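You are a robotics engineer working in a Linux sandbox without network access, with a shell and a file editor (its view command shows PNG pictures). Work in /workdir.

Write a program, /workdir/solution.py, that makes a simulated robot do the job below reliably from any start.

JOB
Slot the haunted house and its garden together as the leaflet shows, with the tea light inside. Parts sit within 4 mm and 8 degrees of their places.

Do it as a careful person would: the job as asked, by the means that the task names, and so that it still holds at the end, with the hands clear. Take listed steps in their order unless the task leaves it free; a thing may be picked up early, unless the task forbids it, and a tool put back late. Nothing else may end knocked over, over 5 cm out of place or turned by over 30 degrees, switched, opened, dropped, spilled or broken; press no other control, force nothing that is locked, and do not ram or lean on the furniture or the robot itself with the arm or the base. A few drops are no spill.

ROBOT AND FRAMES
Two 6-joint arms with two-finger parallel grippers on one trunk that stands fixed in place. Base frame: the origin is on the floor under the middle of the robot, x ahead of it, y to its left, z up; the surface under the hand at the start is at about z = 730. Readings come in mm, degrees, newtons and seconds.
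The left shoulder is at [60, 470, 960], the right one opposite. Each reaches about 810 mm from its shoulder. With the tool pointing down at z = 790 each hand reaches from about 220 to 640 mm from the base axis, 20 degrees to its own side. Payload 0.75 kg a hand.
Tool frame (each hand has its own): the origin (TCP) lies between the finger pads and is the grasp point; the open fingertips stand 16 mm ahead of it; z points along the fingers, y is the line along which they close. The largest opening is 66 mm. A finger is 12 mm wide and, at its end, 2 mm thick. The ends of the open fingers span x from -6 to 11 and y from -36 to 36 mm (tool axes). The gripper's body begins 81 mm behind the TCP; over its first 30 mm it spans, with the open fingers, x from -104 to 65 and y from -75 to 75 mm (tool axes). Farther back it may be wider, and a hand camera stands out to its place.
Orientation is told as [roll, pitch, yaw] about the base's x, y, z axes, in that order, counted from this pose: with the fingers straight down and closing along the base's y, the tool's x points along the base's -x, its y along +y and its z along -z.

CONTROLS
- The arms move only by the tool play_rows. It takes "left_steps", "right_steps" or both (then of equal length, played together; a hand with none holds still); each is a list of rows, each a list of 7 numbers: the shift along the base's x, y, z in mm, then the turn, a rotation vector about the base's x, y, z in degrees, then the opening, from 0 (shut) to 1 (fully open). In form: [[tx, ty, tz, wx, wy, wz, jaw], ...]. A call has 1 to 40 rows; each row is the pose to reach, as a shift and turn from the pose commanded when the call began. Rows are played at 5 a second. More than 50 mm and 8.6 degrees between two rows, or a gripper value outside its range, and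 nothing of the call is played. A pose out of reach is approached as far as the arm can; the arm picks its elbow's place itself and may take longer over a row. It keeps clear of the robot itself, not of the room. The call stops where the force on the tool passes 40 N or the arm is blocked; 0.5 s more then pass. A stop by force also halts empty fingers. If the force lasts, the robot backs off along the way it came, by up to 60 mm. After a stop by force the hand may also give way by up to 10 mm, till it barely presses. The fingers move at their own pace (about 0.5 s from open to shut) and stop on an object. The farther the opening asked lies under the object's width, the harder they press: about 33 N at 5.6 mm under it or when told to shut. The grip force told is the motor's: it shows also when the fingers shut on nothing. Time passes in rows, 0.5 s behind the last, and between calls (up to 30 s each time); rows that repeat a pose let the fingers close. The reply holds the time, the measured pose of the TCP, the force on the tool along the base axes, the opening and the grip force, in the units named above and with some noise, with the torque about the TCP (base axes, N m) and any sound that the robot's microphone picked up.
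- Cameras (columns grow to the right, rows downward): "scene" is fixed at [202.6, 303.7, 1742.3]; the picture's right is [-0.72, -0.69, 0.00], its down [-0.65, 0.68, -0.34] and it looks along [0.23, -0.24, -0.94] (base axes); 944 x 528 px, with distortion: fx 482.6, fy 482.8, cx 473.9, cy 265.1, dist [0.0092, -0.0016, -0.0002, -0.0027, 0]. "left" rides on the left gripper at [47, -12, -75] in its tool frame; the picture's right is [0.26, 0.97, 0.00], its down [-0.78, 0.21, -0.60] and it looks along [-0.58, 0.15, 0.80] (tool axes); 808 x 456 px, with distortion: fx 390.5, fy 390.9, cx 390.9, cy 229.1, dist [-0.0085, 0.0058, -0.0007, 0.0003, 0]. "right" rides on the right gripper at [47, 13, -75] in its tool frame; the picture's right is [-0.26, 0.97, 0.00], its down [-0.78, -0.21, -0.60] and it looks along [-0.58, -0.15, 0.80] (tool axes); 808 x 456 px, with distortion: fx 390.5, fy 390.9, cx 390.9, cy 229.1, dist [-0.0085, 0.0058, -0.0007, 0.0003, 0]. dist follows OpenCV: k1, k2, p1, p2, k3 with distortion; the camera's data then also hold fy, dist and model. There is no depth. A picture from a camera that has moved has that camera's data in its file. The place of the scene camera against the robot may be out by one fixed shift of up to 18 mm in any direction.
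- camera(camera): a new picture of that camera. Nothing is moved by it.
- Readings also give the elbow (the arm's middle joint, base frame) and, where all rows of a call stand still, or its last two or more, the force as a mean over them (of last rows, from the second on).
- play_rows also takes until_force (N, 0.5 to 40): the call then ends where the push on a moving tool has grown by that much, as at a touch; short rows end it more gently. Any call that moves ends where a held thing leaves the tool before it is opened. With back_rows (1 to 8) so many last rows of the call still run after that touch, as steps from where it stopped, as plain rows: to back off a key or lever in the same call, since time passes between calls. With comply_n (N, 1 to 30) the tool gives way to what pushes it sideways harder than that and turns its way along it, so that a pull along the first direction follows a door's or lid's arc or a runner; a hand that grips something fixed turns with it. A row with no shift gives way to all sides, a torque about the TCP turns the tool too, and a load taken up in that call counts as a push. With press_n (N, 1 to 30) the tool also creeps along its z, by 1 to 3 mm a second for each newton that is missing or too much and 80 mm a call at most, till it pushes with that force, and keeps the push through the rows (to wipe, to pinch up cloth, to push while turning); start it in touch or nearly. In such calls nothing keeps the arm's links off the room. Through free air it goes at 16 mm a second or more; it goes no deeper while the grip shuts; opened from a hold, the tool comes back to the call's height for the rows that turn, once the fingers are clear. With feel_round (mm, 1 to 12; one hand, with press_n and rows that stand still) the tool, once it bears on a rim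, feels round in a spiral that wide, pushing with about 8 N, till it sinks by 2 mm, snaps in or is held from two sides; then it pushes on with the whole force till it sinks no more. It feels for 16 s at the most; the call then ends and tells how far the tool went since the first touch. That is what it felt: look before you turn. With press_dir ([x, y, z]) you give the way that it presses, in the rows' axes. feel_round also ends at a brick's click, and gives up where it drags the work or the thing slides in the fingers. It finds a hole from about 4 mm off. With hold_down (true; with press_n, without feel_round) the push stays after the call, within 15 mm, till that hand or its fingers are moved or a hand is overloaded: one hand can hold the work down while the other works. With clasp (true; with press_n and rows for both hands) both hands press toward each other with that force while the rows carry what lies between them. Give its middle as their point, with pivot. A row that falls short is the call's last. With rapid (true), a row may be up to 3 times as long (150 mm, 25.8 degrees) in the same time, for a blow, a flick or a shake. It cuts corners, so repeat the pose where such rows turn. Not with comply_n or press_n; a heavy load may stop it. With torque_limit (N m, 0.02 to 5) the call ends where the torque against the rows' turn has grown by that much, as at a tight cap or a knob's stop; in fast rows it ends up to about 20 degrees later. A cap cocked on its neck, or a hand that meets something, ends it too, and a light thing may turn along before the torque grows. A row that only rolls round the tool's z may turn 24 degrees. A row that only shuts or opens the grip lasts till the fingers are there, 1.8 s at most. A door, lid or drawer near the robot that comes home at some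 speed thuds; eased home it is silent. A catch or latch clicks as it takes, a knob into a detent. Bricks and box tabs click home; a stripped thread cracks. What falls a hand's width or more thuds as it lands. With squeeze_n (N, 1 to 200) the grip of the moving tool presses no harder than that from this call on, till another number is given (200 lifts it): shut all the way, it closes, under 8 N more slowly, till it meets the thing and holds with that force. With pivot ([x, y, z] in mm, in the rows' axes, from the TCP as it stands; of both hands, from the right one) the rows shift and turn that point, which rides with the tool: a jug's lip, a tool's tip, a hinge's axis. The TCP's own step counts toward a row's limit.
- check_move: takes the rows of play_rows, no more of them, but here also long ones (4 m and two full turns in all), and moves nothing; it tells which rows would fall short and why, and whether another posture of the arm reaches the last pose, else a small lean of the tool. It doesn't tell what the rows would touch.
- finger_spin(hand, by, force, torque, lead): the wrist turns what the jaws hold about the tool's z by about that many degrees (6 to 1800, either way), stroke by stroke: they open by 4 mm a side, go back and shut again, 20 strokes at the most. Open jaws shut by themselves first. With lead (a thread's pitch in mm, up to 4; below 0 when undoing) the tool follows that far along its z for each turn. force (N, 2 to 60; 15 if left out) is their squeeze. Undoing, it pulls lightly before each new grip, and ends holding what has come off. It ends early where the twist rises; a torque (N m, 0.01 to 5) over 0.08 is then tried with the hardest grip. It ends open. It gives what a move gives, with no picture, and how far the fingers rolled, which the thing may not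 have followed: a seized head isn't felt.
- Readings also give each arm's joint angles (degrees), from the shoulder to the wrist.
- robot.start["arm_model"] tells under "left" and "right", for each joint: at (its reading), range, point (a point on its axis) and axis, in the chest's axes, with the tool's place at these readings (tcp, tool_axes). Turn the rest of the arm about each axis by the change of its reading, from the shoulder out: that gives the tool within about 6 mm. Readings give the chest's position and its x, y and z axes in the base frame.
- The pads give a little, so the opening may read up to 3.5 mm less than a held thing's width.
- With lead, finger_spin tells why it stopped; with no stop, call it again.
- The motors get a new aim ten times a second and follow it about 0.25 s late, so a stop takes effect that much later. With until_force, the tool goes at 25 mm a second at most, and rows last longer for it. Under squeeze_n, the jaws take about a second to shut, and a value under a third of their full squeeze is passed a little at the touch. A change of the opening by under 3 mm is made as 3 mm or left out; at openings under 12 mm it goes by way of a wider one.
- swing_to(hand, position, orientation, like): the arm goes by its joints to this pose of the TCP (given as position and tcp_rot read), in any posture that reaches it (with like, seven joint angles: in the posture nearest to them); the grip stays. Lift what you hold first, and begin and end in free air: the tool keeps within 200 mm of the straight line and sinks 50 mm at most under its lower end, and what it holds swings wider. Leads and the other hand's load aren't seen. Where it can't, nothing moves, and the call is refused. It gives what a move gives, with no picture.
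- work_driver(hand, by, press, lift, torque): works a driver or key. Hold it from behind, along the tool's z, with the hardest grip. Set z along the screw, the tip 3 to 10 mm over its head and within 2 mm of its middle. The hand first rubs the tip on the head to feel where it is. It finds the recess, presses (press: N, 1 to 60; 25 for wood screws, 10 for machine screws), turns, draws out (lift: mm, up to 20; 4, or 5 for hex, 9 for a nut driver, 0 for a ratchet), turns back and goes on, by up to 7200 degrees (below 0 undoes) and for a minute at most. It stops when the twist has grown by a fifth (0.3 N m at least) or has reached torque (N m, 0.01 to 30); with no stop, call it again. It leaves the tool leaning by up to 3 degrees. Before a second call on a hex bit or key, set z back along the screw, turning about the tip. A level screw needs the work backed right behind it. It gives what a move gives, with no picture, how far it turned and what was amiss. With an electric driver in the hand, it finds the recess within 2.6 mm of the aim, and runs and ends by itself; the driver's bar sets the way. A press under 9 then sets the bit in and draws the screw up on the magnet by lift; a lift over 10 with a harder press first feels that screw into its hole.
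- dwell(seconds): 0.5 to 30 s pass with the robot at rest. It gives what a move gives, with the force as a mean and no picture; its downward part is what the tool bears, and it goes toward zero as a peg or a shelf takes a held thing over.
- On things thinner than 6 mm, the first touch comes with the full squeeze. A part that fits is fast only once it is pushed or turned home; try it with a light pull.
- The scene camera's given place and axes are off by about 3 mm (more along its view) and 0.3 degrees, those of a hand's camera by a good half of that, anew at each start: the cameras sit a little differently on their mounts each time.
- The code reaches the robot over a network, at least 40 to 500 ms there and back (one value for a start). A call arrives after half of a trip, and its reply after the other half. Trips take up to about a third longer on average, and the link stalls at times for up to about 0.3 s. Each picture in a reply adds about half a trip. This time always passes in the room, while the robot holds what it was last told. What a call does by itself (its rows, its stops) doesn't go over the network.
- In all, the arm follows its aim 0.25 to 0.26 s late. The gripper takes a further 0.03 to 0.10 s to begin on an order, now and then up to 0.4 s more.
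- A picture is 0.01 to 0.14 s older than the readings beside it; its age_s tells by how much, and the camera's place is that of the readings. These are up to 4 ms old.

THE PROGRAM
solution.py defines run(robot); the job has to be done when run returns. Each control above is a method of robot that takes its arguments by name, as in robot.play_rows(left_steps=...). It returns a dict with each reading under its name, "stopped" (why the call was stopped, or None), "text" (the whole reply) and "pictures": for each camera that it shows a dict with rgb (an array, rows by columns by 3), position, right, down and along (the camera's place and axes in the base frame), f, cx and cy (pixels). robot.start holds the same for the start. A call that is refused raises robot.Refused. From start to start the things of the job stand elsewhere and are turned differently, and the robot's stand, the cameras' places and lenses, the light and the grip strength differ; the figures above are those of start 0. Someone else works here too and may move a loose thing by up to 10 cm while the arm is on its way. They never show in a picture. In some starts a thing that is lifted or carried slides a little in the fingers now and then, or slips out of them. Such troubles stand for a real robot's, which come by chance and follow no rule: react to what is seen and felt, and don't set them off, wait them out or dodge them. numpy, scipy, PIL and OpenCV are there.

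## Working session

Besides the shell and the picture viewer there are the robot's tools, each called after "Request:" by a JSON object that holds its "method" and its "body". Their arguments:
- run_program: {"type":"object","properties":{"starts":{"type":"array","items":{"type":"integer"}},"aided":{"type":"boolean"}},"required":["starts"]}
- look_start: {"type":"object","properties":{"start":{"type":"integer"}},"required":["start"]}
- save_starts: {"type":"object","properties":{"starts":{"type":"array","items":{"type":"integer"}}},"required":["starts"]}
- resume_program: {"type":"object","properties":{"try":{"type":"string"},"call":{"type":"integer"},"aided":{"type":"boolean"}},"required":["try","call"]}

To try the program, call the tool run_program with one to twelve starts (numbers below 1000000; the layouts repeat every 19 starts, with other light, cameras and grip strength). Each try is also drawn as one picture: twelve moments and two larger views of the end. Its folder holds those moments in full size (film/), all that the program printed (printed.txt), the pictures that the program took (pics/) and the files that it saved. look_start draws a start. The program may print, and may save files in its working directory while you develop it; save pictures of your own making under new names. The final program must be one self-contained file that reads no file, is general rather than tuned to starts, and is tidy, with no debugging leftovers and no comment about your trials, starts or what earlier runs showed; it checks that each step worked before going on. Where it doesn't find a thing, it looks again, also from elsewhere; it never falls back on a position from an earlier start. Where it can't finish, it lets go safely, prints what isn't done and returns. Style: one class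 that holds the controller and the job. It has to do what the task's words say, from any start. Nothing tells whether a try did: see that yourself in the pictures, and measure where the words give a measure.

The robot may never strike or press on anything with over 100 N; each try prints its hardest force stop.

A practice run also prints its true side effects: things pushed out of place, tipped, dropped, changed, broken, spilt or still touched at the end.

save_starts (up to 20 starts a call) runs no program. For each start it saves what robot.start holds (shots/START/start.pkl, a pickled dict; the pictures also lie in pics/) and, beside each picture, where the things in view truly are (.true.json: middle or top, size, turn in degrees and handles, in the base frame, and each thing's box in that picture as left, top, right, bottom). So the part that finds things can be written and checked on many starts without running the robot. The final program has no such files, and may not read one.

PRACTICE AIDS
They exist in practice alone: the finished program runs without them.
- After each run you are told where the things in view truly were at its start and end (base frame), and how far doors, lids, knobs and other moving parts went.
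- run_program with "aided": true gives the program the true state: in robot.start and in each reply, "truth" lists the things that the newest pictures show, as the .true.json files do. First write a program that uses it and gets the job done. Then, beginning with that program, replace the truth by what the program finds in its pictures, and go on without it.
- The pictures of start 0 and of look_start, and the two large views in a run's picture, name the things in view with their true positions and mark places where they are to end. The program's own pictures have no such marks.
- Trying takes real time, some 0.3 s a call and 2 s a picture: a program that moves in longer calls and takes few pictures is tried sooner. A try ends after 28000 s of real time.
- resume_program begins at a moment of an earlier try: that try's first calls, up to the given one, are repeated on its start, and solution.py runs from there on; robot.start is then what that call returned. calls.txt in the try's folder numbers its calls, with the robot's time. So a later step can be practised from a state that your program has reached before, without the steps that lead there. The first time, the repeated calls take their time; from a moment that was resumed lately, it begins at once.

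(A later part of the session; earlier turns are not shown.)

```bash
cd /workdir; cat dev/tr.sh; W=190 dev/tr.sh 027_start69 "TASK 12" | grep -a " at \|PLAN\|grip [lr]\|M[0-9]\|At the\|OFF\|ODD" | head -90
```

```text
#!/bin/bash
# tr.sh RUN from-pattern [to-pattern] : condensed trace
sed 's/  */ /g;s/\[ /[/g;s/ \]/]/g;s/^ [0-9]* //' /workdir/runs/$1/trace.txt | sed -n "/$2/,${3:+/}${3:-\$}${3:+/}p" | grep -v "${HIDE:- f [lr] \|> aim_at\|> inspect\|> let_go\|> grip\|> park\|> work_down\|^ File\| OFF \| grip [lr]}" | cut -c1-${W:-170}
c437 M112 ok [138] 592/0.94 | gravestone 67/0.97 [-1.6 -0.6 -0.6 0.2 -0.1 0.3] | rack 402/1.00 [0.1 -1.5 -0.7 0.1 0. 0.1]
c437 PLAN gravestone right straight 0.5 tcp [-4. 0. 31.] dir [0.26 0. -0.97]
c441 M113 ok [139] 203/0.97 | gravestone 45/0.92 [1.3 0.4 0.8 -0.2 0.2 0.1] | rack 75/1.00 [-0.3 0.6 0.4 -0.1 0.1 -0.]
c445 M114 ok [140] 148/0.98 | rack 65/1.00 [-2.6 0.1 0.5 -0.1 -0. 0.9]
c449 M115 ok [141, 142] 1406/0.83 | gravestone 12/0.57 36/0.71 [1.9 -0.6 3.1 -0.2 0.3 0.] | base 188/0.96 640/0.91 [-0.2 0.8 0.9 0.1 -0.2 -0.2]
c450 at [1.8 0.1 9.1 0.1 -0.1 -0.1] aim [0. 0. 6. 0. 0. 0.]
c451 ODD play_rows {'the right tool went since the first touch': [-6.8, -6.0, -0.1]}
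c454 M116 ok [143, 144] 1329/0.84 | gravestone 2/0.10 31/0.61 [-0.2 -0.4 1. -0. -0.3 0.] | base 154/0.96 599/0.90 [-0.3 0. 0.5 0. 0.1 -0.1]
c455 at [0.5 0.4 9.7 -0.3 -0.4 -0.1] aim [0. 0. 6. 0. 0. 0.]
c456 ODD play_rows {'stopped': 'stopped in row 3 (right hand): it sank and bears again, or is held from two sides; the commanded pose is now the measured one', 'the right tool wen
c459 M117 ok [145, 146] 1333/0.83 | gravestone 8/0.38 31/0.62 [-0.1 -0.7 0. -0.1 -0.3 -0.2] | base 149/0.94 601/0.91 [-0.1 0.2 -0.1 -0. 0. 0.]
c460 at [4.8 0.1 9.8 -0.2 -0.9 -0.2] aim [0. 0. 6. 0. 0. 0.]
c461 ODD play_rows {'the right tool went since the first touch': [-5.2, -9.6, 0.0]}
c464 M118 ok [147, 148] 1310/0.83 | gravestone 10/0.48 29/0.58 [-0.3 -0.1 0. -0. 1.6 -0.3] | base 144/0.95 592/0.91 [0.2 -0.2 -0. -0. 0. 0.]
c465 at [2.3 0.1 9.8 -0.3 -0.7 -0.2] aim [0. 0. 6. 0. 0. 0.]
c466 ODD play_rows {'the right tool went since the first touch': [-6.4, -10.3, 0.0]}
c469 M119 ok [149, 150] 1353/0.84 | gravestone 8/0.40 33/0.66 [0.3 1.2 0.9 0.4 -1. -0.] | base 150/0.94 608/0.91 [-0.3 0.2 -0.2 0. -0.1 -0.]
c470 at [2.4 0.4 10.3 -0.4 -0.5 -0.3] aim [0. 0. 6. 0. 0. 0.]
c471 ODD play_rows {'the right tool went since the first touch': [-8.1, -6.3, 0.0]}
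c474 M120 ok [151, 152] 1342/0.84 | gravestone 11/0.55 34/0.68 [-0. 0.1 0.3 0.1 -0. 0.3] | base 155/0.95 599/0.92 [-0.1 -0.2 0.1 0. 0. -0.]
c475 at [2.5 -0.6 10.3 -0. -0.7 -0.1] aim [0. 0. 6. 0. 0. 0.]
c476 ODD play_rows {'stopped': 'stopped in row 3 (right hand): it sank and bears again, or is held from two sides; the commanded pose is now the measured one', 'the right tool wen
c479 M121 ok [153, 154] 1302/0.83 | gravestone 4/0.27 26/0.60 [-0.3 -1.1 -0.8 -0.1 1.1 0.] | base 146/0.92 604/0.91 [0. -0.1 -0.1 -0. -0. -0.]
c485 M122 ok [155] 36/0.71 | gravestone 36/0.71 [-0. 4.6 -0.7 -0.1 -0.2 -0.8]
c487 M123 ok [156] 1737/0.87 | base 671/0.88 [0.5 -0.9 -1.2 -0.2 0.1 0.2]
c487 PLAN gravestone right straight 0.4 tcp [-6. -3. 27.] dir [0.28 0.01 -0.96]
c491 M124 ok [157, 158] 1075/0.84 | gravestone 7/0.33 45/0.79 [2.6 -0.9 1.3 -0.3 -1.6 0.2] | base 163/0.92 268/0.95 [-0.6 0.9 1.1 0.1 -0.2 -0.2]
c492 at [1.7 1.4 2.9 -0.1 -0.2 0.1] aim [0. 0. 6. 0. 0. 0.]
c493 at [1.8 0.8 1.3 -0.1 -0.2 0.2] aim [0. 0. -2.5 0. 0. 0.]
c495 M125 ok [159, 160] 934/0.83 | gravestone 4/0.36 32/0.71 [-0. 0.4 0.3 -0. 0.7 0.1] | base 129/0.90 218/0.91 [-0.1 0.3 0.2 -0. -0.1 0.]
c496 at [2.7 -1.1 10.4 -0.2 -0.7 -0.6] aim [0. 0. 6. 0. 0. 0.]
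c497 ODD play_rows {'stopped': 'stopped in row 3 (right hand): it sank and bears again, or is held from two sides; the commanded pose is now the measured one', 'the right tool wen
c499 at [2. 1.8 1.3 0.3 -0.3 -0.5] aim [0. 0. -2.5 0. 0. 0.]
c501 M126 ok [161, 162] 955/0.85 | gravestone 4/0.33 34/0.76 [-0.3 0.3 0. -0. 1.2 0.] | base 132/0.89 216/0.91 [0.8 -0.5 -0.2 0. 0. -0.1]
c502 at [1.7 1.8 4.1 0. -0.1 -0.1] aim [0. 0. 6. 0. 0. 0.]
c503 at [2.5 1.3 1.8 -0. -0.4 -0.5] aim [0. 0. -2.5 0. 0. 0.]
c505 M127 ok [163, 164] 954/0.84 | gravestone 5/0.42 37/0.82 [-0. 0.2 -0.1 -0. 1.2 0.2] | base 131/0.88 217/0.92 [-0.4 0.1 0. -0. 0. 0.1]
c506 at [2.9 -0.3 11. -0.1 -0.9 -0.3] aim [0. 0. 6. 0. 0. 0.]
c507 ODD play_rows {'stopped': 'stopped in row 3 (right hand): it sank and bears again, or is held from two sides; the commanded pose is now the measured one', 'the right tool wen
c509 at [1.8 2.1 2. 0.3 -0.4 -0.3] aim [0. 0. -2.5 0. 0. 0.]
c511 M128 ok [165, 166] 955/0.85 | gravestone 4/0.36 35/0.78 [0.1 -0.3 0. -0. -0.4 0.1] | base 131/0.87 218/0.91 [0.4 -0.1 -0. 0. -0.1 -0.1]
c512 at [2.6 -0.6 10.4 -0.3 -0.6 -0.2] aim [0. 0. 6. 0. 0. 0.]
c513 ODD play_rows {'stopped': 'stopped in row 3 (right hand): it sank and bears again, or is held from two sides; the commanded pose is now the measured one', 'the right tool wen
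c516 M129 ok [167, 168] 1045/0.86 | gravestone 3/0.18 46/0.79 [0.7 -0. 0.3 -0.3 -0.5 0.2] | base 147/0.89 237/0.93 [0.9 -0.6 0.2 -0. 0. -0.]
c517 at [2.2 2.4 4.4 -0. -0.3 -0.1] aim [0. 0. 6. 0. 0. 0.]
c518 at [2.9 1.5 1.6 0.2 -0.5 -0.3] aim [0. 0. -2.5 0. 0. 0.]
c520 M130 ok [169, 170] 946/0.83 | gravestone 5/0.42 35/0.80 [-0.8 0. -0.2 -0.1 0.9 0.1] | base 131/0.89 217/0.90 [0.2 -0.1 -0.1 0. 0. -0.1]
c526 M131 ok [171] 46/0.78 | gravestone 46/0.78 [-1.1 0.3 -1.9 -0.2 0. 1.6]
c528 M132 ok [172] 1396/0.90 | base 617/0.93 [0.5 -1.6 -0.8 -0.2 0.1 0.2]
c528 PLAN gravestone right straight 0.5 tcp [-8. -3. 27.] dir [0.31 0.01 -0.95]
c532 M133 ok [173, 174] 1345/0.83 | gravestone 6/0.32 43/0.73 [1.5 0.2 2.9 -0.5 -2.6 -0.2] | base 186/0.92 383/0.83 [-0.7 1.3 0.8 0.1 -0.1 -0.1]
c533 at [2.4 2. 5. -0. -0.2 -0.] aim [0. 0. 6. 0. 0. 0.]
c534 at [3.1 1.4 2.4 -0.1 -0.5 0.3] aim [0. 0. -2.5 0. 0. 0.]
c536 M134 ok [175, 176] 1184/0.81 | gravestone 1/0.11 34/0.74 [-0.7 -0.7 0.1 -0. 0. -0.1] | base 127/0.85 344/0.79 [0.1 0.6 -0.2 -0. -0. 0.]
c537 at [2. -0.8 11.6 -0.5 -0.6 0.1] aim [0. 0. 6. 0. 0. 0.]
c538 ODD play_rows {'stopped': 'stopped in row 3 (right hand): it sank and bears again, or is held from two sides; the commanded pose is now the measured one', 'the right tool wen
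c540 at [1.3 1.5 2.5 0.1 -0. 0.1] aim [0. 0. -2.5 0. 0. 0.]
c542 M135 ok [177, 178] 1176/0.81 | gravestone 1/0.09 32/0.71 [-0.1 -0.6 -0.1 -0.1 -0.9 -0.2] | base 129/0.88 337/0.79 [0.7 -0.4 -0. 0. -0. 0.]
c543 at [0.7 1.8 4.7 0.2 -0.1 0.1] aim [0. 0. 6. 0. 0. 0.]
c544 at [1.3 1. 2.3 -0.1 -0.4 0.1] aim [0. 0. -2.5 0. 0. 0.]
c546 M136 ok [179, 180] 1181/0.81 | gravestone 4/0.29 31/0.67 [0.5 0.8 0.5 0.1 0.1 -0.2] | base 125/0.85 335/0.79 [0.9 -0.4 0.3 -0. 0.1 -0.1]
c547 at [1.3 2.1 5.5 0.1 -0.3 -0.] aim [0. 0. 6. 0. 0. 0.]
c548 at [1.7 1.5 2.5 -0.1 -0.4 -0.2] aim [0. 0. -2.5 0. 0. 0.]
c550 M137 ok [181, 182] 1182/0.82 | gravestone 4/0.29 31/0.67 [0.3 0.2 0.2 0. -1.1 -0.2] | base 123/0.85 333/0.80 [0.8 -0. -0.2 0. -0. 0.]
c551 at [1.9 -1.5 11.7 -0.4 -0.6 -0.3] aim [0. 0. 6. 0. 0. 0.]
c552 ODD play_rows {'the right tool went since the first touch': [-5.9, -5.2, -0.2]}
c555 M138 ok [183, 184] 1248/0.82 | gravestone 6/0.32 35/0.57 [0.1 0.5 -0.7 0.5 1.6 -0.1] | base 149/0.90 345/0.80 [2. -1.1 0.2 -0. -0. -0.1]
c556 at [0.9 -0.3 10.9 -0.1 -0.4 -0.4] aim [0. 0. 6. 0. 0. 0.]
c557 ODD play_rows {'stopped': 'stopped in row 3 (right hand): it sank and bears again, or is held from two sides; the commanded pose is now the measured one', 'the right tool wen
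c560 M139 BAD [185, 186] 1264/0.82 | gravestone 8/0.42 19/0.34 [-0. -0. 0. -0. -0. 0.] | base 154/0.90 349/0.81 [0. 0. 0. 0. -0. -0.]
c563 M140 ok [187, 188] 997/0.78 | gravestone 5/0.29 33/0.54 [1. 0.5 0.2 0.3 0.3 0.1] | base 149/0.87 336/0.82 [-0.2 0.2 -0.1 0.1 -0. -0.]
c569 M141 ok [189] 39/0.68 | gravestone 39/0.68 [-2. -1.2 -1.6 -0.4 -3.7 -2.3]
c571 M142 ok [190] 1691/0.88 | base 656/0.86 [0.1 -1. -1. -0.1 0.3 0.2]
c571 PLAN gravestone right straight 0.4 tcp [-6. -3. 27.] dir [0.2 0.02 -0.98]
c575 M143 ok [191, 192] 1262/0.89 | gravestone 14/0.56 35/0.69 [-1.9 -0.5 1.1 -0.7 1.9 -0.2] | base 162/0.92 552/0.96 [-0.1 0.6 0.9 0.2 -0.2 -0.2]
c576 at [1.8 -0.5 10.4 -0.3 -0.5 0.] aim [0. 0. 6. 0. 0. 0.]
c577 ODD play_rows {'stopped': 'stopped in row 3 (right hand): it sank and bears again, or is held from two sides; the commanded pose is now the measured one', 'the right tool wen
c579 at [-0.3 0.5 1.3 0.1 -0. -0.6] aim [0. 0. -2.5 0. 0. 0.]
c581 M144 ok [193, 194] 1080/0.87 | gravestone 7/0.35 24/0.63 [0.2 0.1 1.7 -0.1 -1.6 -0.2] | base 120/0.86 508/0.95 [0.4 0.5 -0.1 -0. 0. 0.1]
c582 at [0.5 1. 2.9 0.2 -0.3 -0.6] aim [0. 0. -2.5 0. 0. 0.]
c584 M145 ok [195, 196] 1075/0.88 | gravestone 9/0.45 22/0.59 [0.2 -0.1 3.2 -0.2 -1. -0.2] | base 120/0.88 516/0.96 [-0.5 -0. 0.2 -0. 0.1 0.]
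c585 at [0.4 0.5 5.9 0.3 -0.3 -0.6] aim [0. 0. -2.5 0. 0. 0.]
c587 M146 ok [197, 198] 1055/0.87 | gravestone 10/0.48 17/0.47 [0.1 0.1 -0.2 -0.2 -1. -0.1] | base 119/0.88 518/0.95 [-0.4 0.2 -0.1 0. -0. 0.]
c588 at [1.6 -1.8 5.4 -0.1 -0.9 -0.6] aim [0. 0. -2.5 0. 0. 0.]
c590 M147 ok [199, 200] 1025/0.86 | gravestone 9/0.45 18/0.50 [0.1 -0.1 1. -0.2 -1.3 -0.1] | base 118/0.87 511/0.96 [-1.8 1.7 0.2 -0. 0. 0.5]
c591 at [0.5 0.5 6.5 -0. -0.4 -0.6] aim [0. 0. -2.5 0. 0. 0.]
c593 M148 ok [201, 202] 998/0.86 | gravestone 10/0.45 19/0.54 [-0. 0. 0.2 -0.1 -0.6 -0.1] | base 115/0.86 501/0.95 [-0.3 0.2 -0.4 0.1 -0.1 0.]
c594 at [1.3 -1.4 6.3 -0.2 -0.4 -0.7] aim [0. 0. -2.5 0. 0. 0.]
c596 M149 ok [203, 204] 957/0.85 | gravestone 10/0.45 21/0.58 [0.1 -0.1 1. -0.2 -1. -0.1] | base 113/0.86 484/0.94 [-1.7 1.2 0.1 -0. 0. 0.4]
```

```bash
cd /workdir; cat dev/ov.py; python3 - <<'E'
import cv2,numpy as np
ims=[cv2.imread('/workdir/runs/027_start69/ov/%03d.jpg'%n) for n in (115,125)]
cv2.imwrite('/workdir/pics/g.png',np.vstack(ims));print(ims[0].shape)
E
```

```text
import sys;sys.path.insert(0,'/workdir/dev')
import cv2;from mont import mont
run,cols,scale=sys.argv[1],int(sys.argv[2]),float(sys.argv[3]);ims=[]
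for n in sys.argv[4:]:
    im=cv2.imread(f'/workdir/runs/{run}/ov/%03d.jpg'%int(n))
    for k in range(0,im.shape[1],808):
        p=im[:,k:k+808].copy();cv2.putText(p,n,(5,30),0,1,(0,255,255),2);ims.append(p)
mont(ims,'/workdir/pics/g.png',cols,scale)
(456, 1616, 3)
```

View /workdir/pics/g.png

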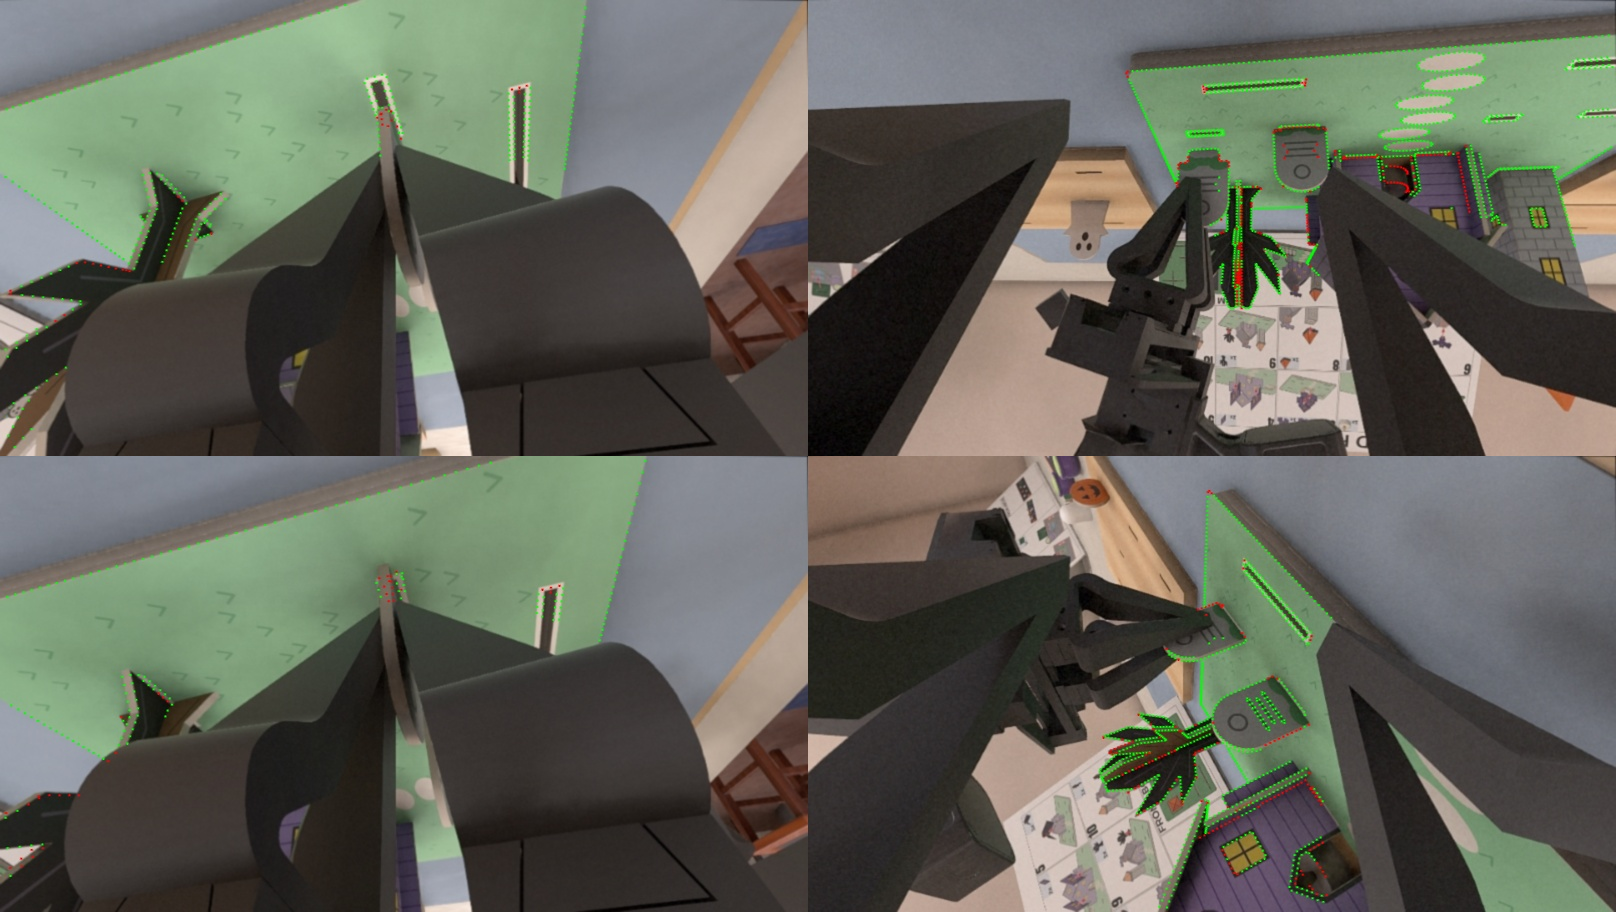

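```bash
cd /workdir; ls runs/027_start69/pics | sed -n 1,6p; ls runs/027_start69/pics | wc -l; python3 - <<'E'
import cv2,numpy as np,glob
fs=sorted(glob.glob('/workdir/runs/027_start69/pics/*.png'));print(len(fs),fs[140:146])
a=cv2.imread('/workdir/runs/027_start69/ov/115.jpg')[100:260,1140:1360];b=cv2.imread('/workdir/runs/027_start69/ov/125.jpg')[130:330,1130:1340]
f=[x for x in fs if '449_' in x or '495_' in x];print(f)
E
sed -n 1,145p src/c_shapes.py
```

```text
000_left.json
000_left.png
000_right.json
000_right.png
000_scene.json
000_scene.png
414
207 ['/workdir/runs/027_start69/pics/489_right.png', '/workdir/runs/027_start69/pics/493_right.png', '/workdir/runs/027_start69/pics/498_right.png', '/workdir/runs/027_start69/pics/501_right.png', '/workdir/runs/027_start69/pics/502_left.png', '/workdir/runs/027_start69/pics/506_right.png']
[]
# -------------------------------------------------------------------- shapes

ANY = (np.nan,) * 3
GREEN, EARTH, STONE = (120, 161, 114), (150, 112, 78), (200, 185, 164)
RIM, SLOT, WOOD, GRAIN = (215, 205, 180), (50, 42, 34), (186, 145, 104), (145, 110, 80)
PURPLE, YELLOW, INK, WHITE = (135, 96, 140), (217, 162, 55), (54, 45, 42), (215, 197, 178)
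GREY, ASH, ORANGE, VIOLET = (130, 120, 116), (135, 125, 120), (200, 90, 40), (90, 55, 90)
BLACK, BROWN, SLATE, BRICK = (52, 43, 38), (112, 71, 42), (60, 52, 60), (138, 70, 57)
BOARD = (175, 155, 135)
CARD, TAB, SLAB = 3.0, 9.0, 12.0


def sides_of(corners):
    return zip(corners, np.roll(corners, -1, axis=0))


def normal_of(corners):
    return unit(np.cross(corners, np.roll(corners, -1, axis=0)).sum(0))


def rectangle(u, v, half_u, half_v):
    return [(u + a * half_u, v + b * half_v) for a, b in ((-1, -1), (1, -1), (1, 1), (-1, 1))]


def arc(u, v, radius_u, radius_v, first, last, count):
    angles = np.radians(np.linspace(first, last, count))
    return list(zip(u + radius_u * np.cos(angles), v + radius_v * np.sin(angles)))


def oval(u, v, radius_u, radius_v, count=20):
    swell = 1 + (np.pi / count) ** 2 / 3
    return arc(u, v, radius_u * swell, radius_v * swell, 0, 360 - 360 / count, count)


def flipped(outline):
    return [(-u, v) for u, v in outline[::-1]]


def mirrored(half):
    """A whole outline from its right half, which runs upward."""
    return half + [point for point in flipped(half) if abs(point[0]) > 1e-6]


def level(outline, z):
    return np.array([(u, v, z) for u, v in outline])


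def prism(outline, low, high, colour, rim_colour):
    """Faces as (corners, colour); corners run anticlockwise as seen from outside."""
    walls = [(np.array([(*a, low), (*b, low), (*b, high), (*a, high)]), rim_colour)
             for a, b in sides_of(outline)]
    return [(level(outline, high), colour), (level(outline[::-1], low), colour)] + walls


def spaced(a, b, pitch):
    count = max(1, round(length(b - a) / pitch))
    return a + np.outer((np.arange(count) + 0.5) / count, b - a)


def face_points(corners, pitch):
    """Points along the rim of a face and over its inside."""
    normal, along = normal_of(corners), unit(corners[1] - corners[0])
    plane = from_axes(along, np.cross(normal, along), normal, corners[0])
    flat = carry(inverse(plane), corners)[:, :2].astype(np.float32)
    grid = itertools.product(*(np.arange(a, b, pitch) for a, b in zip(flat.min(0), flat.max(0))))
    inside = [(u, v, 0) for u, v in grid if cv2.pointPolygonTest(flat, (u, v), True) > pitch / 2]
    rim = [spaced(a, b, pitch) for a, b in sides_of(corners)]
    return np.vstack([corners, *rim, carry(plane, np.reshape(inside, (-1, 3)))])


def thinned(points, pitch):
    return points[np.unique(np.round(points / pitch), axis=0, return_index=True)[1]]


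def hull_planes(corners):
    return np.unique(ConvexHull(corners).equations.round(5), axis=0)


def extent(points):
    middle = (points.min(0) + points.max(0)) / 2
    return dict(middle=middle, radius=length(points - middle).max())


def bunched(cloud, padding):
    """Points in compact bunches of equal size, so that far ones can be passed over."""
    depth = max(0, int(np.log2(len(cloud) / 20)))
    size = -(-len(cloud) // 2 ** depth)
    bunches = np.resize(np.c_[cloud, padding + 0 * cloud[:, 0]], (1, size * 2 ** depth, 4))
    for _ in range(depth):
        longest = np.ptp(bunches[..., :3], axis=1).argmax(1)
        order = bunches[np.arange(len(bunches)), :, longest].argsort(1)
        bunches = np.take_along_axis(bunches, order[..., None], 1).reshape(2 * len(bunches), -1, 4)
    points, paddings = bunches[..., :3], bunches[..., 3]
    centres = points.mean(1)
    return dict(cloud=cloud, bunches=points, paddings=paddings, centres=centres,
                reaches=(length(points - centres[:, None]) + paddings).max(1))


def shape(faces, prints=(), blocks=(), sheet=None):
    """The model of a thing: its edges with the colours on both sides, and its bulk.

    A print is (corners, colour, colour around it). Blocks are the convex pieces
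    that hide what lies behind them; a card has a sheet in their stead.
    """
    def beside(a, b, corners, colour):
        normal = normal_of(corners)
        return np.r_[normal, colour, np.abs((corners - a) @ np.cross(normal, unit(b - a))).max()]

    lines = [(a, b, beside(a, b, corners, colour), beside(a, b, corners, ground))
             for corners, colour, ground in prints for a, b in sides_of(corners)]
    rims = {tuple(np.r_[a, b].round(2)): beside(a, b, corners, colour)
            for corners, colour in faces for a, b in sides_of(corners)}
    for ends, left in rims.items():
        back = ends[3:] + ends[:3]
        if back not in rims or ends < back:
            right = rims.get(back, np.r_[left[:3], ANY, 99])
            lines.append((np.array(ends[:3]), np.array(ends[3:]), left, right))
    rows = np.array([np.r_[point, unit(b - a), left, right]
                     for a, b, left, right in lines for point in spaced(a, b, 2.5)])
    both = rows[:, 6:].reshape(-1, 2, 7)
    cloud = thinned(np.vstack([face_points(corners, 8.0) for corners, _ in faces]), 3.0)
    return Record(points=rows[:, :3], along=rows[:, 3:6], normals=both[..., :3],
                  colours=both[..., 3:6], breadths=both[..., 6], sheet=sheet,
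                  blocks=[hull_planes(block) for block in blocks],
                  **extent(rows[:, :3]), **bunched(cloud, 1.5))


def corners_of(faces):
    return np.vstack([corners for corners, _ in faces])


def on_sheet(sheet, u, v):
    """How far points of a card's plane lie inside its outline; below zero outside."""
    place = np.nan_to_num([v, u]) * 2 + 250
    within = np.clip(place, 0, 499)
    return sheet[tuple(within.astype(int))] - np.abs(place - within).max(0) / 2


def card(half, colour, prints=(), holes=()):
    """A card printed alike on both faces: x across, y through, z up from its seat."""
    outline, upright = mirrored(half), turn(X, 90)
    filled = np.zeros((500, 500), np.uint8)
    for value, polygon in [(1, outline)] + [(0, hole) for hole in holes]:
        cv2.fillPoly(filled, [np.round(np.array(polygon) * 2 + 249.5).astype(int)], value)
    inside, outside = (cv2.distanceTransform(m, cv2.DIST_L2, 5) for m in (filled, 1 - filled))
```

```bash
cd /workdir; sed -n 1,237p src/d_vision.py
```

```text
# -------------------------------------------------------------------- vision

TILE = 90.0
TONE_AXES = np.array([[0.7, 6.5, 0], [0.7, -6.5, -4.5], [0.7, 0, 4.5]], np.float32)


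def tone(rgb):
    """Colour in units in which light and shade count for little."""
    return np.log(np.asarray(rgb, np.float32) + 22) @ TONE_AXES


def likeness(a, b):
    gap = a - b
    return np.fmax(0, np.square(4 / (4 + np.einsum("...k,...k", gap, gap))))


def lit(colours, rise):
    """The tones of faces whose normals point upward by that share."""
    return tone(colours * np.interp(rise, (-1, 0, 1), (0.42, 0.6, 1.0))[..., None])


def make_view(picture, pose, gain, robot_bodies):
    """A picture with its camera's frame, and with the blocks of the robot in that frame."""
    lens = np.array([[picture["f"], 0, picture["cx"]], [0, picture["fy"], picture["cy"]], Z])
    plain = cv2.undistort(np.asarray(picture["rgb"]), lens, np.array(picture["dist"], float))
    rgb = cv2.GaussianBlur(plain.astype(np.float32), (0, 0), 0.6) / np.float32(gain)
    return frame("view", None, pose, lens=lens, rgb=rgb, tones=tone(rgb),
                 size=np.array(rgb.shape[1::-1]), screens=screens_for(pose, robot_bodies))


def screens_for(pose, robot_bodies):
    screens = [planes @ inverse(world(body)) @ pose
               for body in robot_bodies for planes in body.shape.blocks]
    return [planes for planes in screens if planes[:, 3].max() > 2]


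def pixels(view, points):
    seen = carry(inverse(world(view)), points)
    depth = np.maximum(seen[..., 2:], 1e-3)
    return seen[..., :2] / depth * np.diag(view.lens)[:2] + view.lens[:2, 2]


def in_frame(view, spots, border=4):
    inside = (spots > border) & (spots < view.size - border)
    return inside[..., 0] & inside[..., 1]


def behind_block(eye, points, planes, margin):
    """Whether the lines from the eye to the points pass through a convex block."""
    start = planes[:, :3] @ eye + planes[:, 3] - margin
    end = planes[:, :3] @ points.T + (planes[:, 3:] - margin)
    front = start > 0
    hidden = (end[front] <= 0).all(0)
    with np.errstate(all="ignore"):
        share = start[:, None] / (start[:, None] - end[:, hidden])
    leave = np.where(end[~front][:, hidden] > 0, share[~front], 1).min(0, initial=1)
    hidden[hidden] = share[front].max(0, initial=0) < leave
    return hidden


def behind_sheet(eye, points, sheet, margin):
    hidden = np.zeros(len(points), bool)
    for face in (-CARD / 2, CARD / 2):
        with np.errstate(all="ignore"):
            share = (face - eye[1]) / (points[:, 1] - eye[1])
            hit = eye + share[:, None] * (points - eye)
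        short = (share > 0) & ((1 - share) * length(points - eye) > 0.6)
        hidden |= short & (on_sheet(sheet, hit[:, 0], hit[:, 2]) > -margin)
    return hidden


def hidden_by_things(eye, points, things, own=None):
    hidden, rays = np.zeros(len(points), bool), unit(points - eye)
    for thing in things:
        pose, model = world(thing), thing.shape
        to_middle = carry(pose, model.middle) - eye
        near = (rays @ to_middle) ** 2 > to_middle @ to_middle - (model.radius + 2) ** 2
        near &= ~hidden
        if near.any():
            back, margin = inverse(pose), -0.3 if thing is own else 0.7
            ends = carry(back, eye), carry(back, points[near])
            for planes in model.blocks:
                hidden[near] |= behind_block(*ends, planes, margin)
            if model.sheet is not None:
                hidden[near] |= behind_sheet(*ends, model.sheet, margin)
    return hidden


def hidden_by_robot(view, points):
    seen, hidden = carry(inverse(world(view)), points), np.zeros(len(points), bool)
    for planes in view.screens:
        hidden |= behind_block(0 * Z, seen, planes, 0.5)
    return hidden


def expected_edges(view, thing, things, stride=1):
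    """The edge points of a thing that a view should show, with the tones on both sides."""
    model, pose, camera, focal = thing.shape, world(thing), world(view), view.lens[0, 0]
    own, ahead, normals, breadths, colours = (values[::stride] for values in (
        model.points, model.along, model.normals, model.breadths, model.colours))
    points, to_eye = carry(pose, own), carry(inverse(pose), camera[:3, 3]) - own
    distance = length(to_eye)
    facing = np.einsum("nsk,nk->ns", normals, to_eye) / distance[:, None]
    wide = (facing > 0.06) & (facing * breadths * focal / distance[:, None] > 2.2)
    tones = np.where(wide[..., None], lit(colours, normals @ pose[2, :3]), np.nan)
    spots = pixels(view, points)
    along = pixels(view, carry(pose, own + ahead)) - spots
    stretch = length(along)
    keep = np.flatnonzero(
        ~np.isnan(tones).all((1, 2)) & (likeness(tones[:, 0], tones[:, 1]) < 0.7)
        & (stretch * distance / focal > 0.25) & in_frame(view, spots))
    keep = keep[~hidden_by_robot(view, points[keep])]
    keep = keep[~hidden_by_things(camera[:3, 3], points[keep], things, thing)]
    return Record(view=view, thing=thing, points=own[keep], spots=spots[keep],
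                  across=along[keep, ::-1] * (-1, 1) / stretch[keep, None],
                  tones=tones[keep].astype(np.float32), weight=np.minimum(1, stretch[keep]))


def sample(image, spots):
    spots = spots.astype(np.float32)
    return cv2.remap(image, spots[..., 0], spots[..., 1], cv2.INTER_LINEAR,
                     borderMode=cv2.BORDER_REPLICATE)


def contrast(tones, before, after):
    """How much better the tones on the two sides of an edge fit than they would if swapped."""
    left, right = tones[..., 0, :], tones[..., 1, :]
    known = np.maximum(1, (~np.isnan(tones[..., 0])).sum(-1))
    return (likeness(before, left) - likeness(after, left)
            + likeness(after, right) - likeness(before, right)) / known


def match_edges(edges, reach):
    """Seeks each edge point across its edge, up to so many pixels off."""
    offsets = np.arange(-reach - 1.5, reach + 1.6, 0.5)
    rgb = sample(edges.view.rgb, edges.spots[:, None] + edges.across[:, None] * offsets[:, None])
    tones, offsets = tone(rgb), offsets[3:-3]
    slope = length(rgb[:, 4:-2] - rgb[:, 2:-4])
    peak = np.zeros(slope.shape, bool)
    peak[:, 1:-1] = (slope[:, 1:-1] >= slope[:, :-2]) & (slope[:, 1:-1] > slope[:, 2:])
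    sides, own = (tones[:, :-6], tones[:, 6:]), np.nanmean(edges.tones, axis=1, keepdims=True)
    faint = (slope > 6) & (np.minimum(*(likeness(own, side) for side in sides)) > 0.6)
    score = peak * (slope > 3) * np.maximum(contrast(edges.tones[:, None], *sides),
                                            faint * (0.12 + slope / 600))
    best = np.clip((score * (1 - 0.3 * (offsets / reach) ** 2)).argmax(1), 1, len(offsets) - 2)
    rows = np.arange(len(best))
    before, top, after = (slope[rows, best + k] for k in (-1, 0, 1))
    fine = np.clip(0.25 * (before - after) / (before - 2 * top + after - 1e-6), -0.5, 0.5)
    edges.found = edges.spots + edges.across * (offsets[best] + fine)[:, None]
    edges.matched = score[rows, best] > 0.12


def evenly(count, most):
    return np.linspace(0, count - 1, min(most, count)).astype(int)


def edge_scores(view, spots, across, tones, gap):
    """How well edges fit at each of several sets of spots."""
    before, after = (sample(view.tones, spots + side * gap * across) for side in (-1, 1))
    shown = in_frame(view, spots) & ~np.isnan(before[..., 0] + after[..., 0])
    return (contrast(tones, before, after) * shown).mean(-1)


def best_offset(view, edge_sets, reach):
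    """The shift in the picture at which the expected edges fit best."""
    spots, across, tones = (np.concatenate([getattr(edges, key) for edges in edge_sets])
                            for key in ("spots", "across", "tones"))
    best, pitch, some = np.zeros(2), max(1.0, reach / 12), evenly(len(spots), 200)
    for span, step in ((reach, pitch), (pitch, 1.0))[:1 + (pitch > 1)]:
        offsets = best + grid(*[np.arange(-span, span + 0.1, step)] * 2)
        scores = edge_scores(view, spots[some] + offsets[:, None], across[some], tones[some],
                             1 + step / 2)
        best = offsets[scores.argmax()]
    return best


def edge_equations(edges, nodes):
    """How far each edge point misses, and how steps of the free frames would move it."""
    view, camera = edges.view, world(edges.view)
    points = carry(world(edges.thing), edges.points)
    seen = carry(inverse(camera), points)
    edges.miss = ((edges.found - pixels(view, points)) * edges.across).sum(1)
    across = edges.across * np.diag(view.lens)[:2]
    pull = np.c_[across, -(across * seen[:, :2]).sum(1) / seen[:, 2]] / seen[:, 2:]
    slopes = np.zeros((len(points), len(nodes), 6))
    for k, node in enumerate(nodes):
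        sign = rides_on(edges.thing, node) - rides_on(view, node)
        if sign:
            pose = world(node)
            local = pull @ camera[:3, :3].T @ pose[:3, :3]
            lever = np.radians(np.cross(carry(inverse(pose), points), local))
            slopes[:, k] = sign * np.c_[local, lever]
    return slopes.reshape(len(points), -1)


def fit(views, targets, things, free, search=0, reaches=(6, 4, 2.5, 2)):
    """Moves the free frames until the targets' edges lie on those in the views.

    free lists (frame, how far it may be out along and about its own axes).
    """
    nodes, starts = [node for node, _ in free], [node.local for node, _ in free]
    prior = np.concatenate([doubt for _, doubt in free]).astype(float) ** -2
    for stage, reach in enumerate(reaches):
        edge_sets = []
        for view in views:
            shown = [expected_edges(view, thing, things) for thing in targets]
            shown = [edges for edges in shown if len(edges.spots)]
            for _, group in itertools.groupby(shown, lambda edges: id(root_of(edges.thing))):
                group = list(group)
                wide = search and not stage and sum(len(edges.spots) for edges in group) > 25
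                offset = best_offset(view, group, search) if wide else 0
                for edges in group:
                    edges.spots = edges.spots + offset
                    match_edges(edges, reach)
            edge_sets += shown
        for repeat in range(4):
            scale = search if search and not stage and not repeat else max(0.5, reach / 4)
            gone = [step_of(inverse(start) @ node.local) for start, node in zip(starts, nodes)]
            information, pull = np.diag(prior), -prior * np.concatenate(gone)
            for edges in edge_sets:
                slopes = edge_equations(edges, nodes)
                weight = edges.matched * edges.weight / (1 + (edges.miss / scale) ** 2)
                information += slopes.T @ (slopes * weight[:, None])
                pull += slopes.T @ (weight * edges.miss)
            for node, step in zip(nodes, np.linalg.solve(information, pull).reshape(-1, 6)):
                node.local = node.local @ moved(step)
    return Record(edges=edge_sets, information=information)


def agreement(result, thing, view=None):
    """How many of the expected edge points of a thing, or of all, a fit found, and their share."""
    hits = [edges.matched & (np.abs(edges.miss) < 1.1) for edges in result.edges
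            if (thing is None or edges.thing is thing) and (view is None or edges.view is view)]
    count = sum(int(hit.sum()) for hit in hits)
    return count, count / max(1, sum(map(len, hits)))
```

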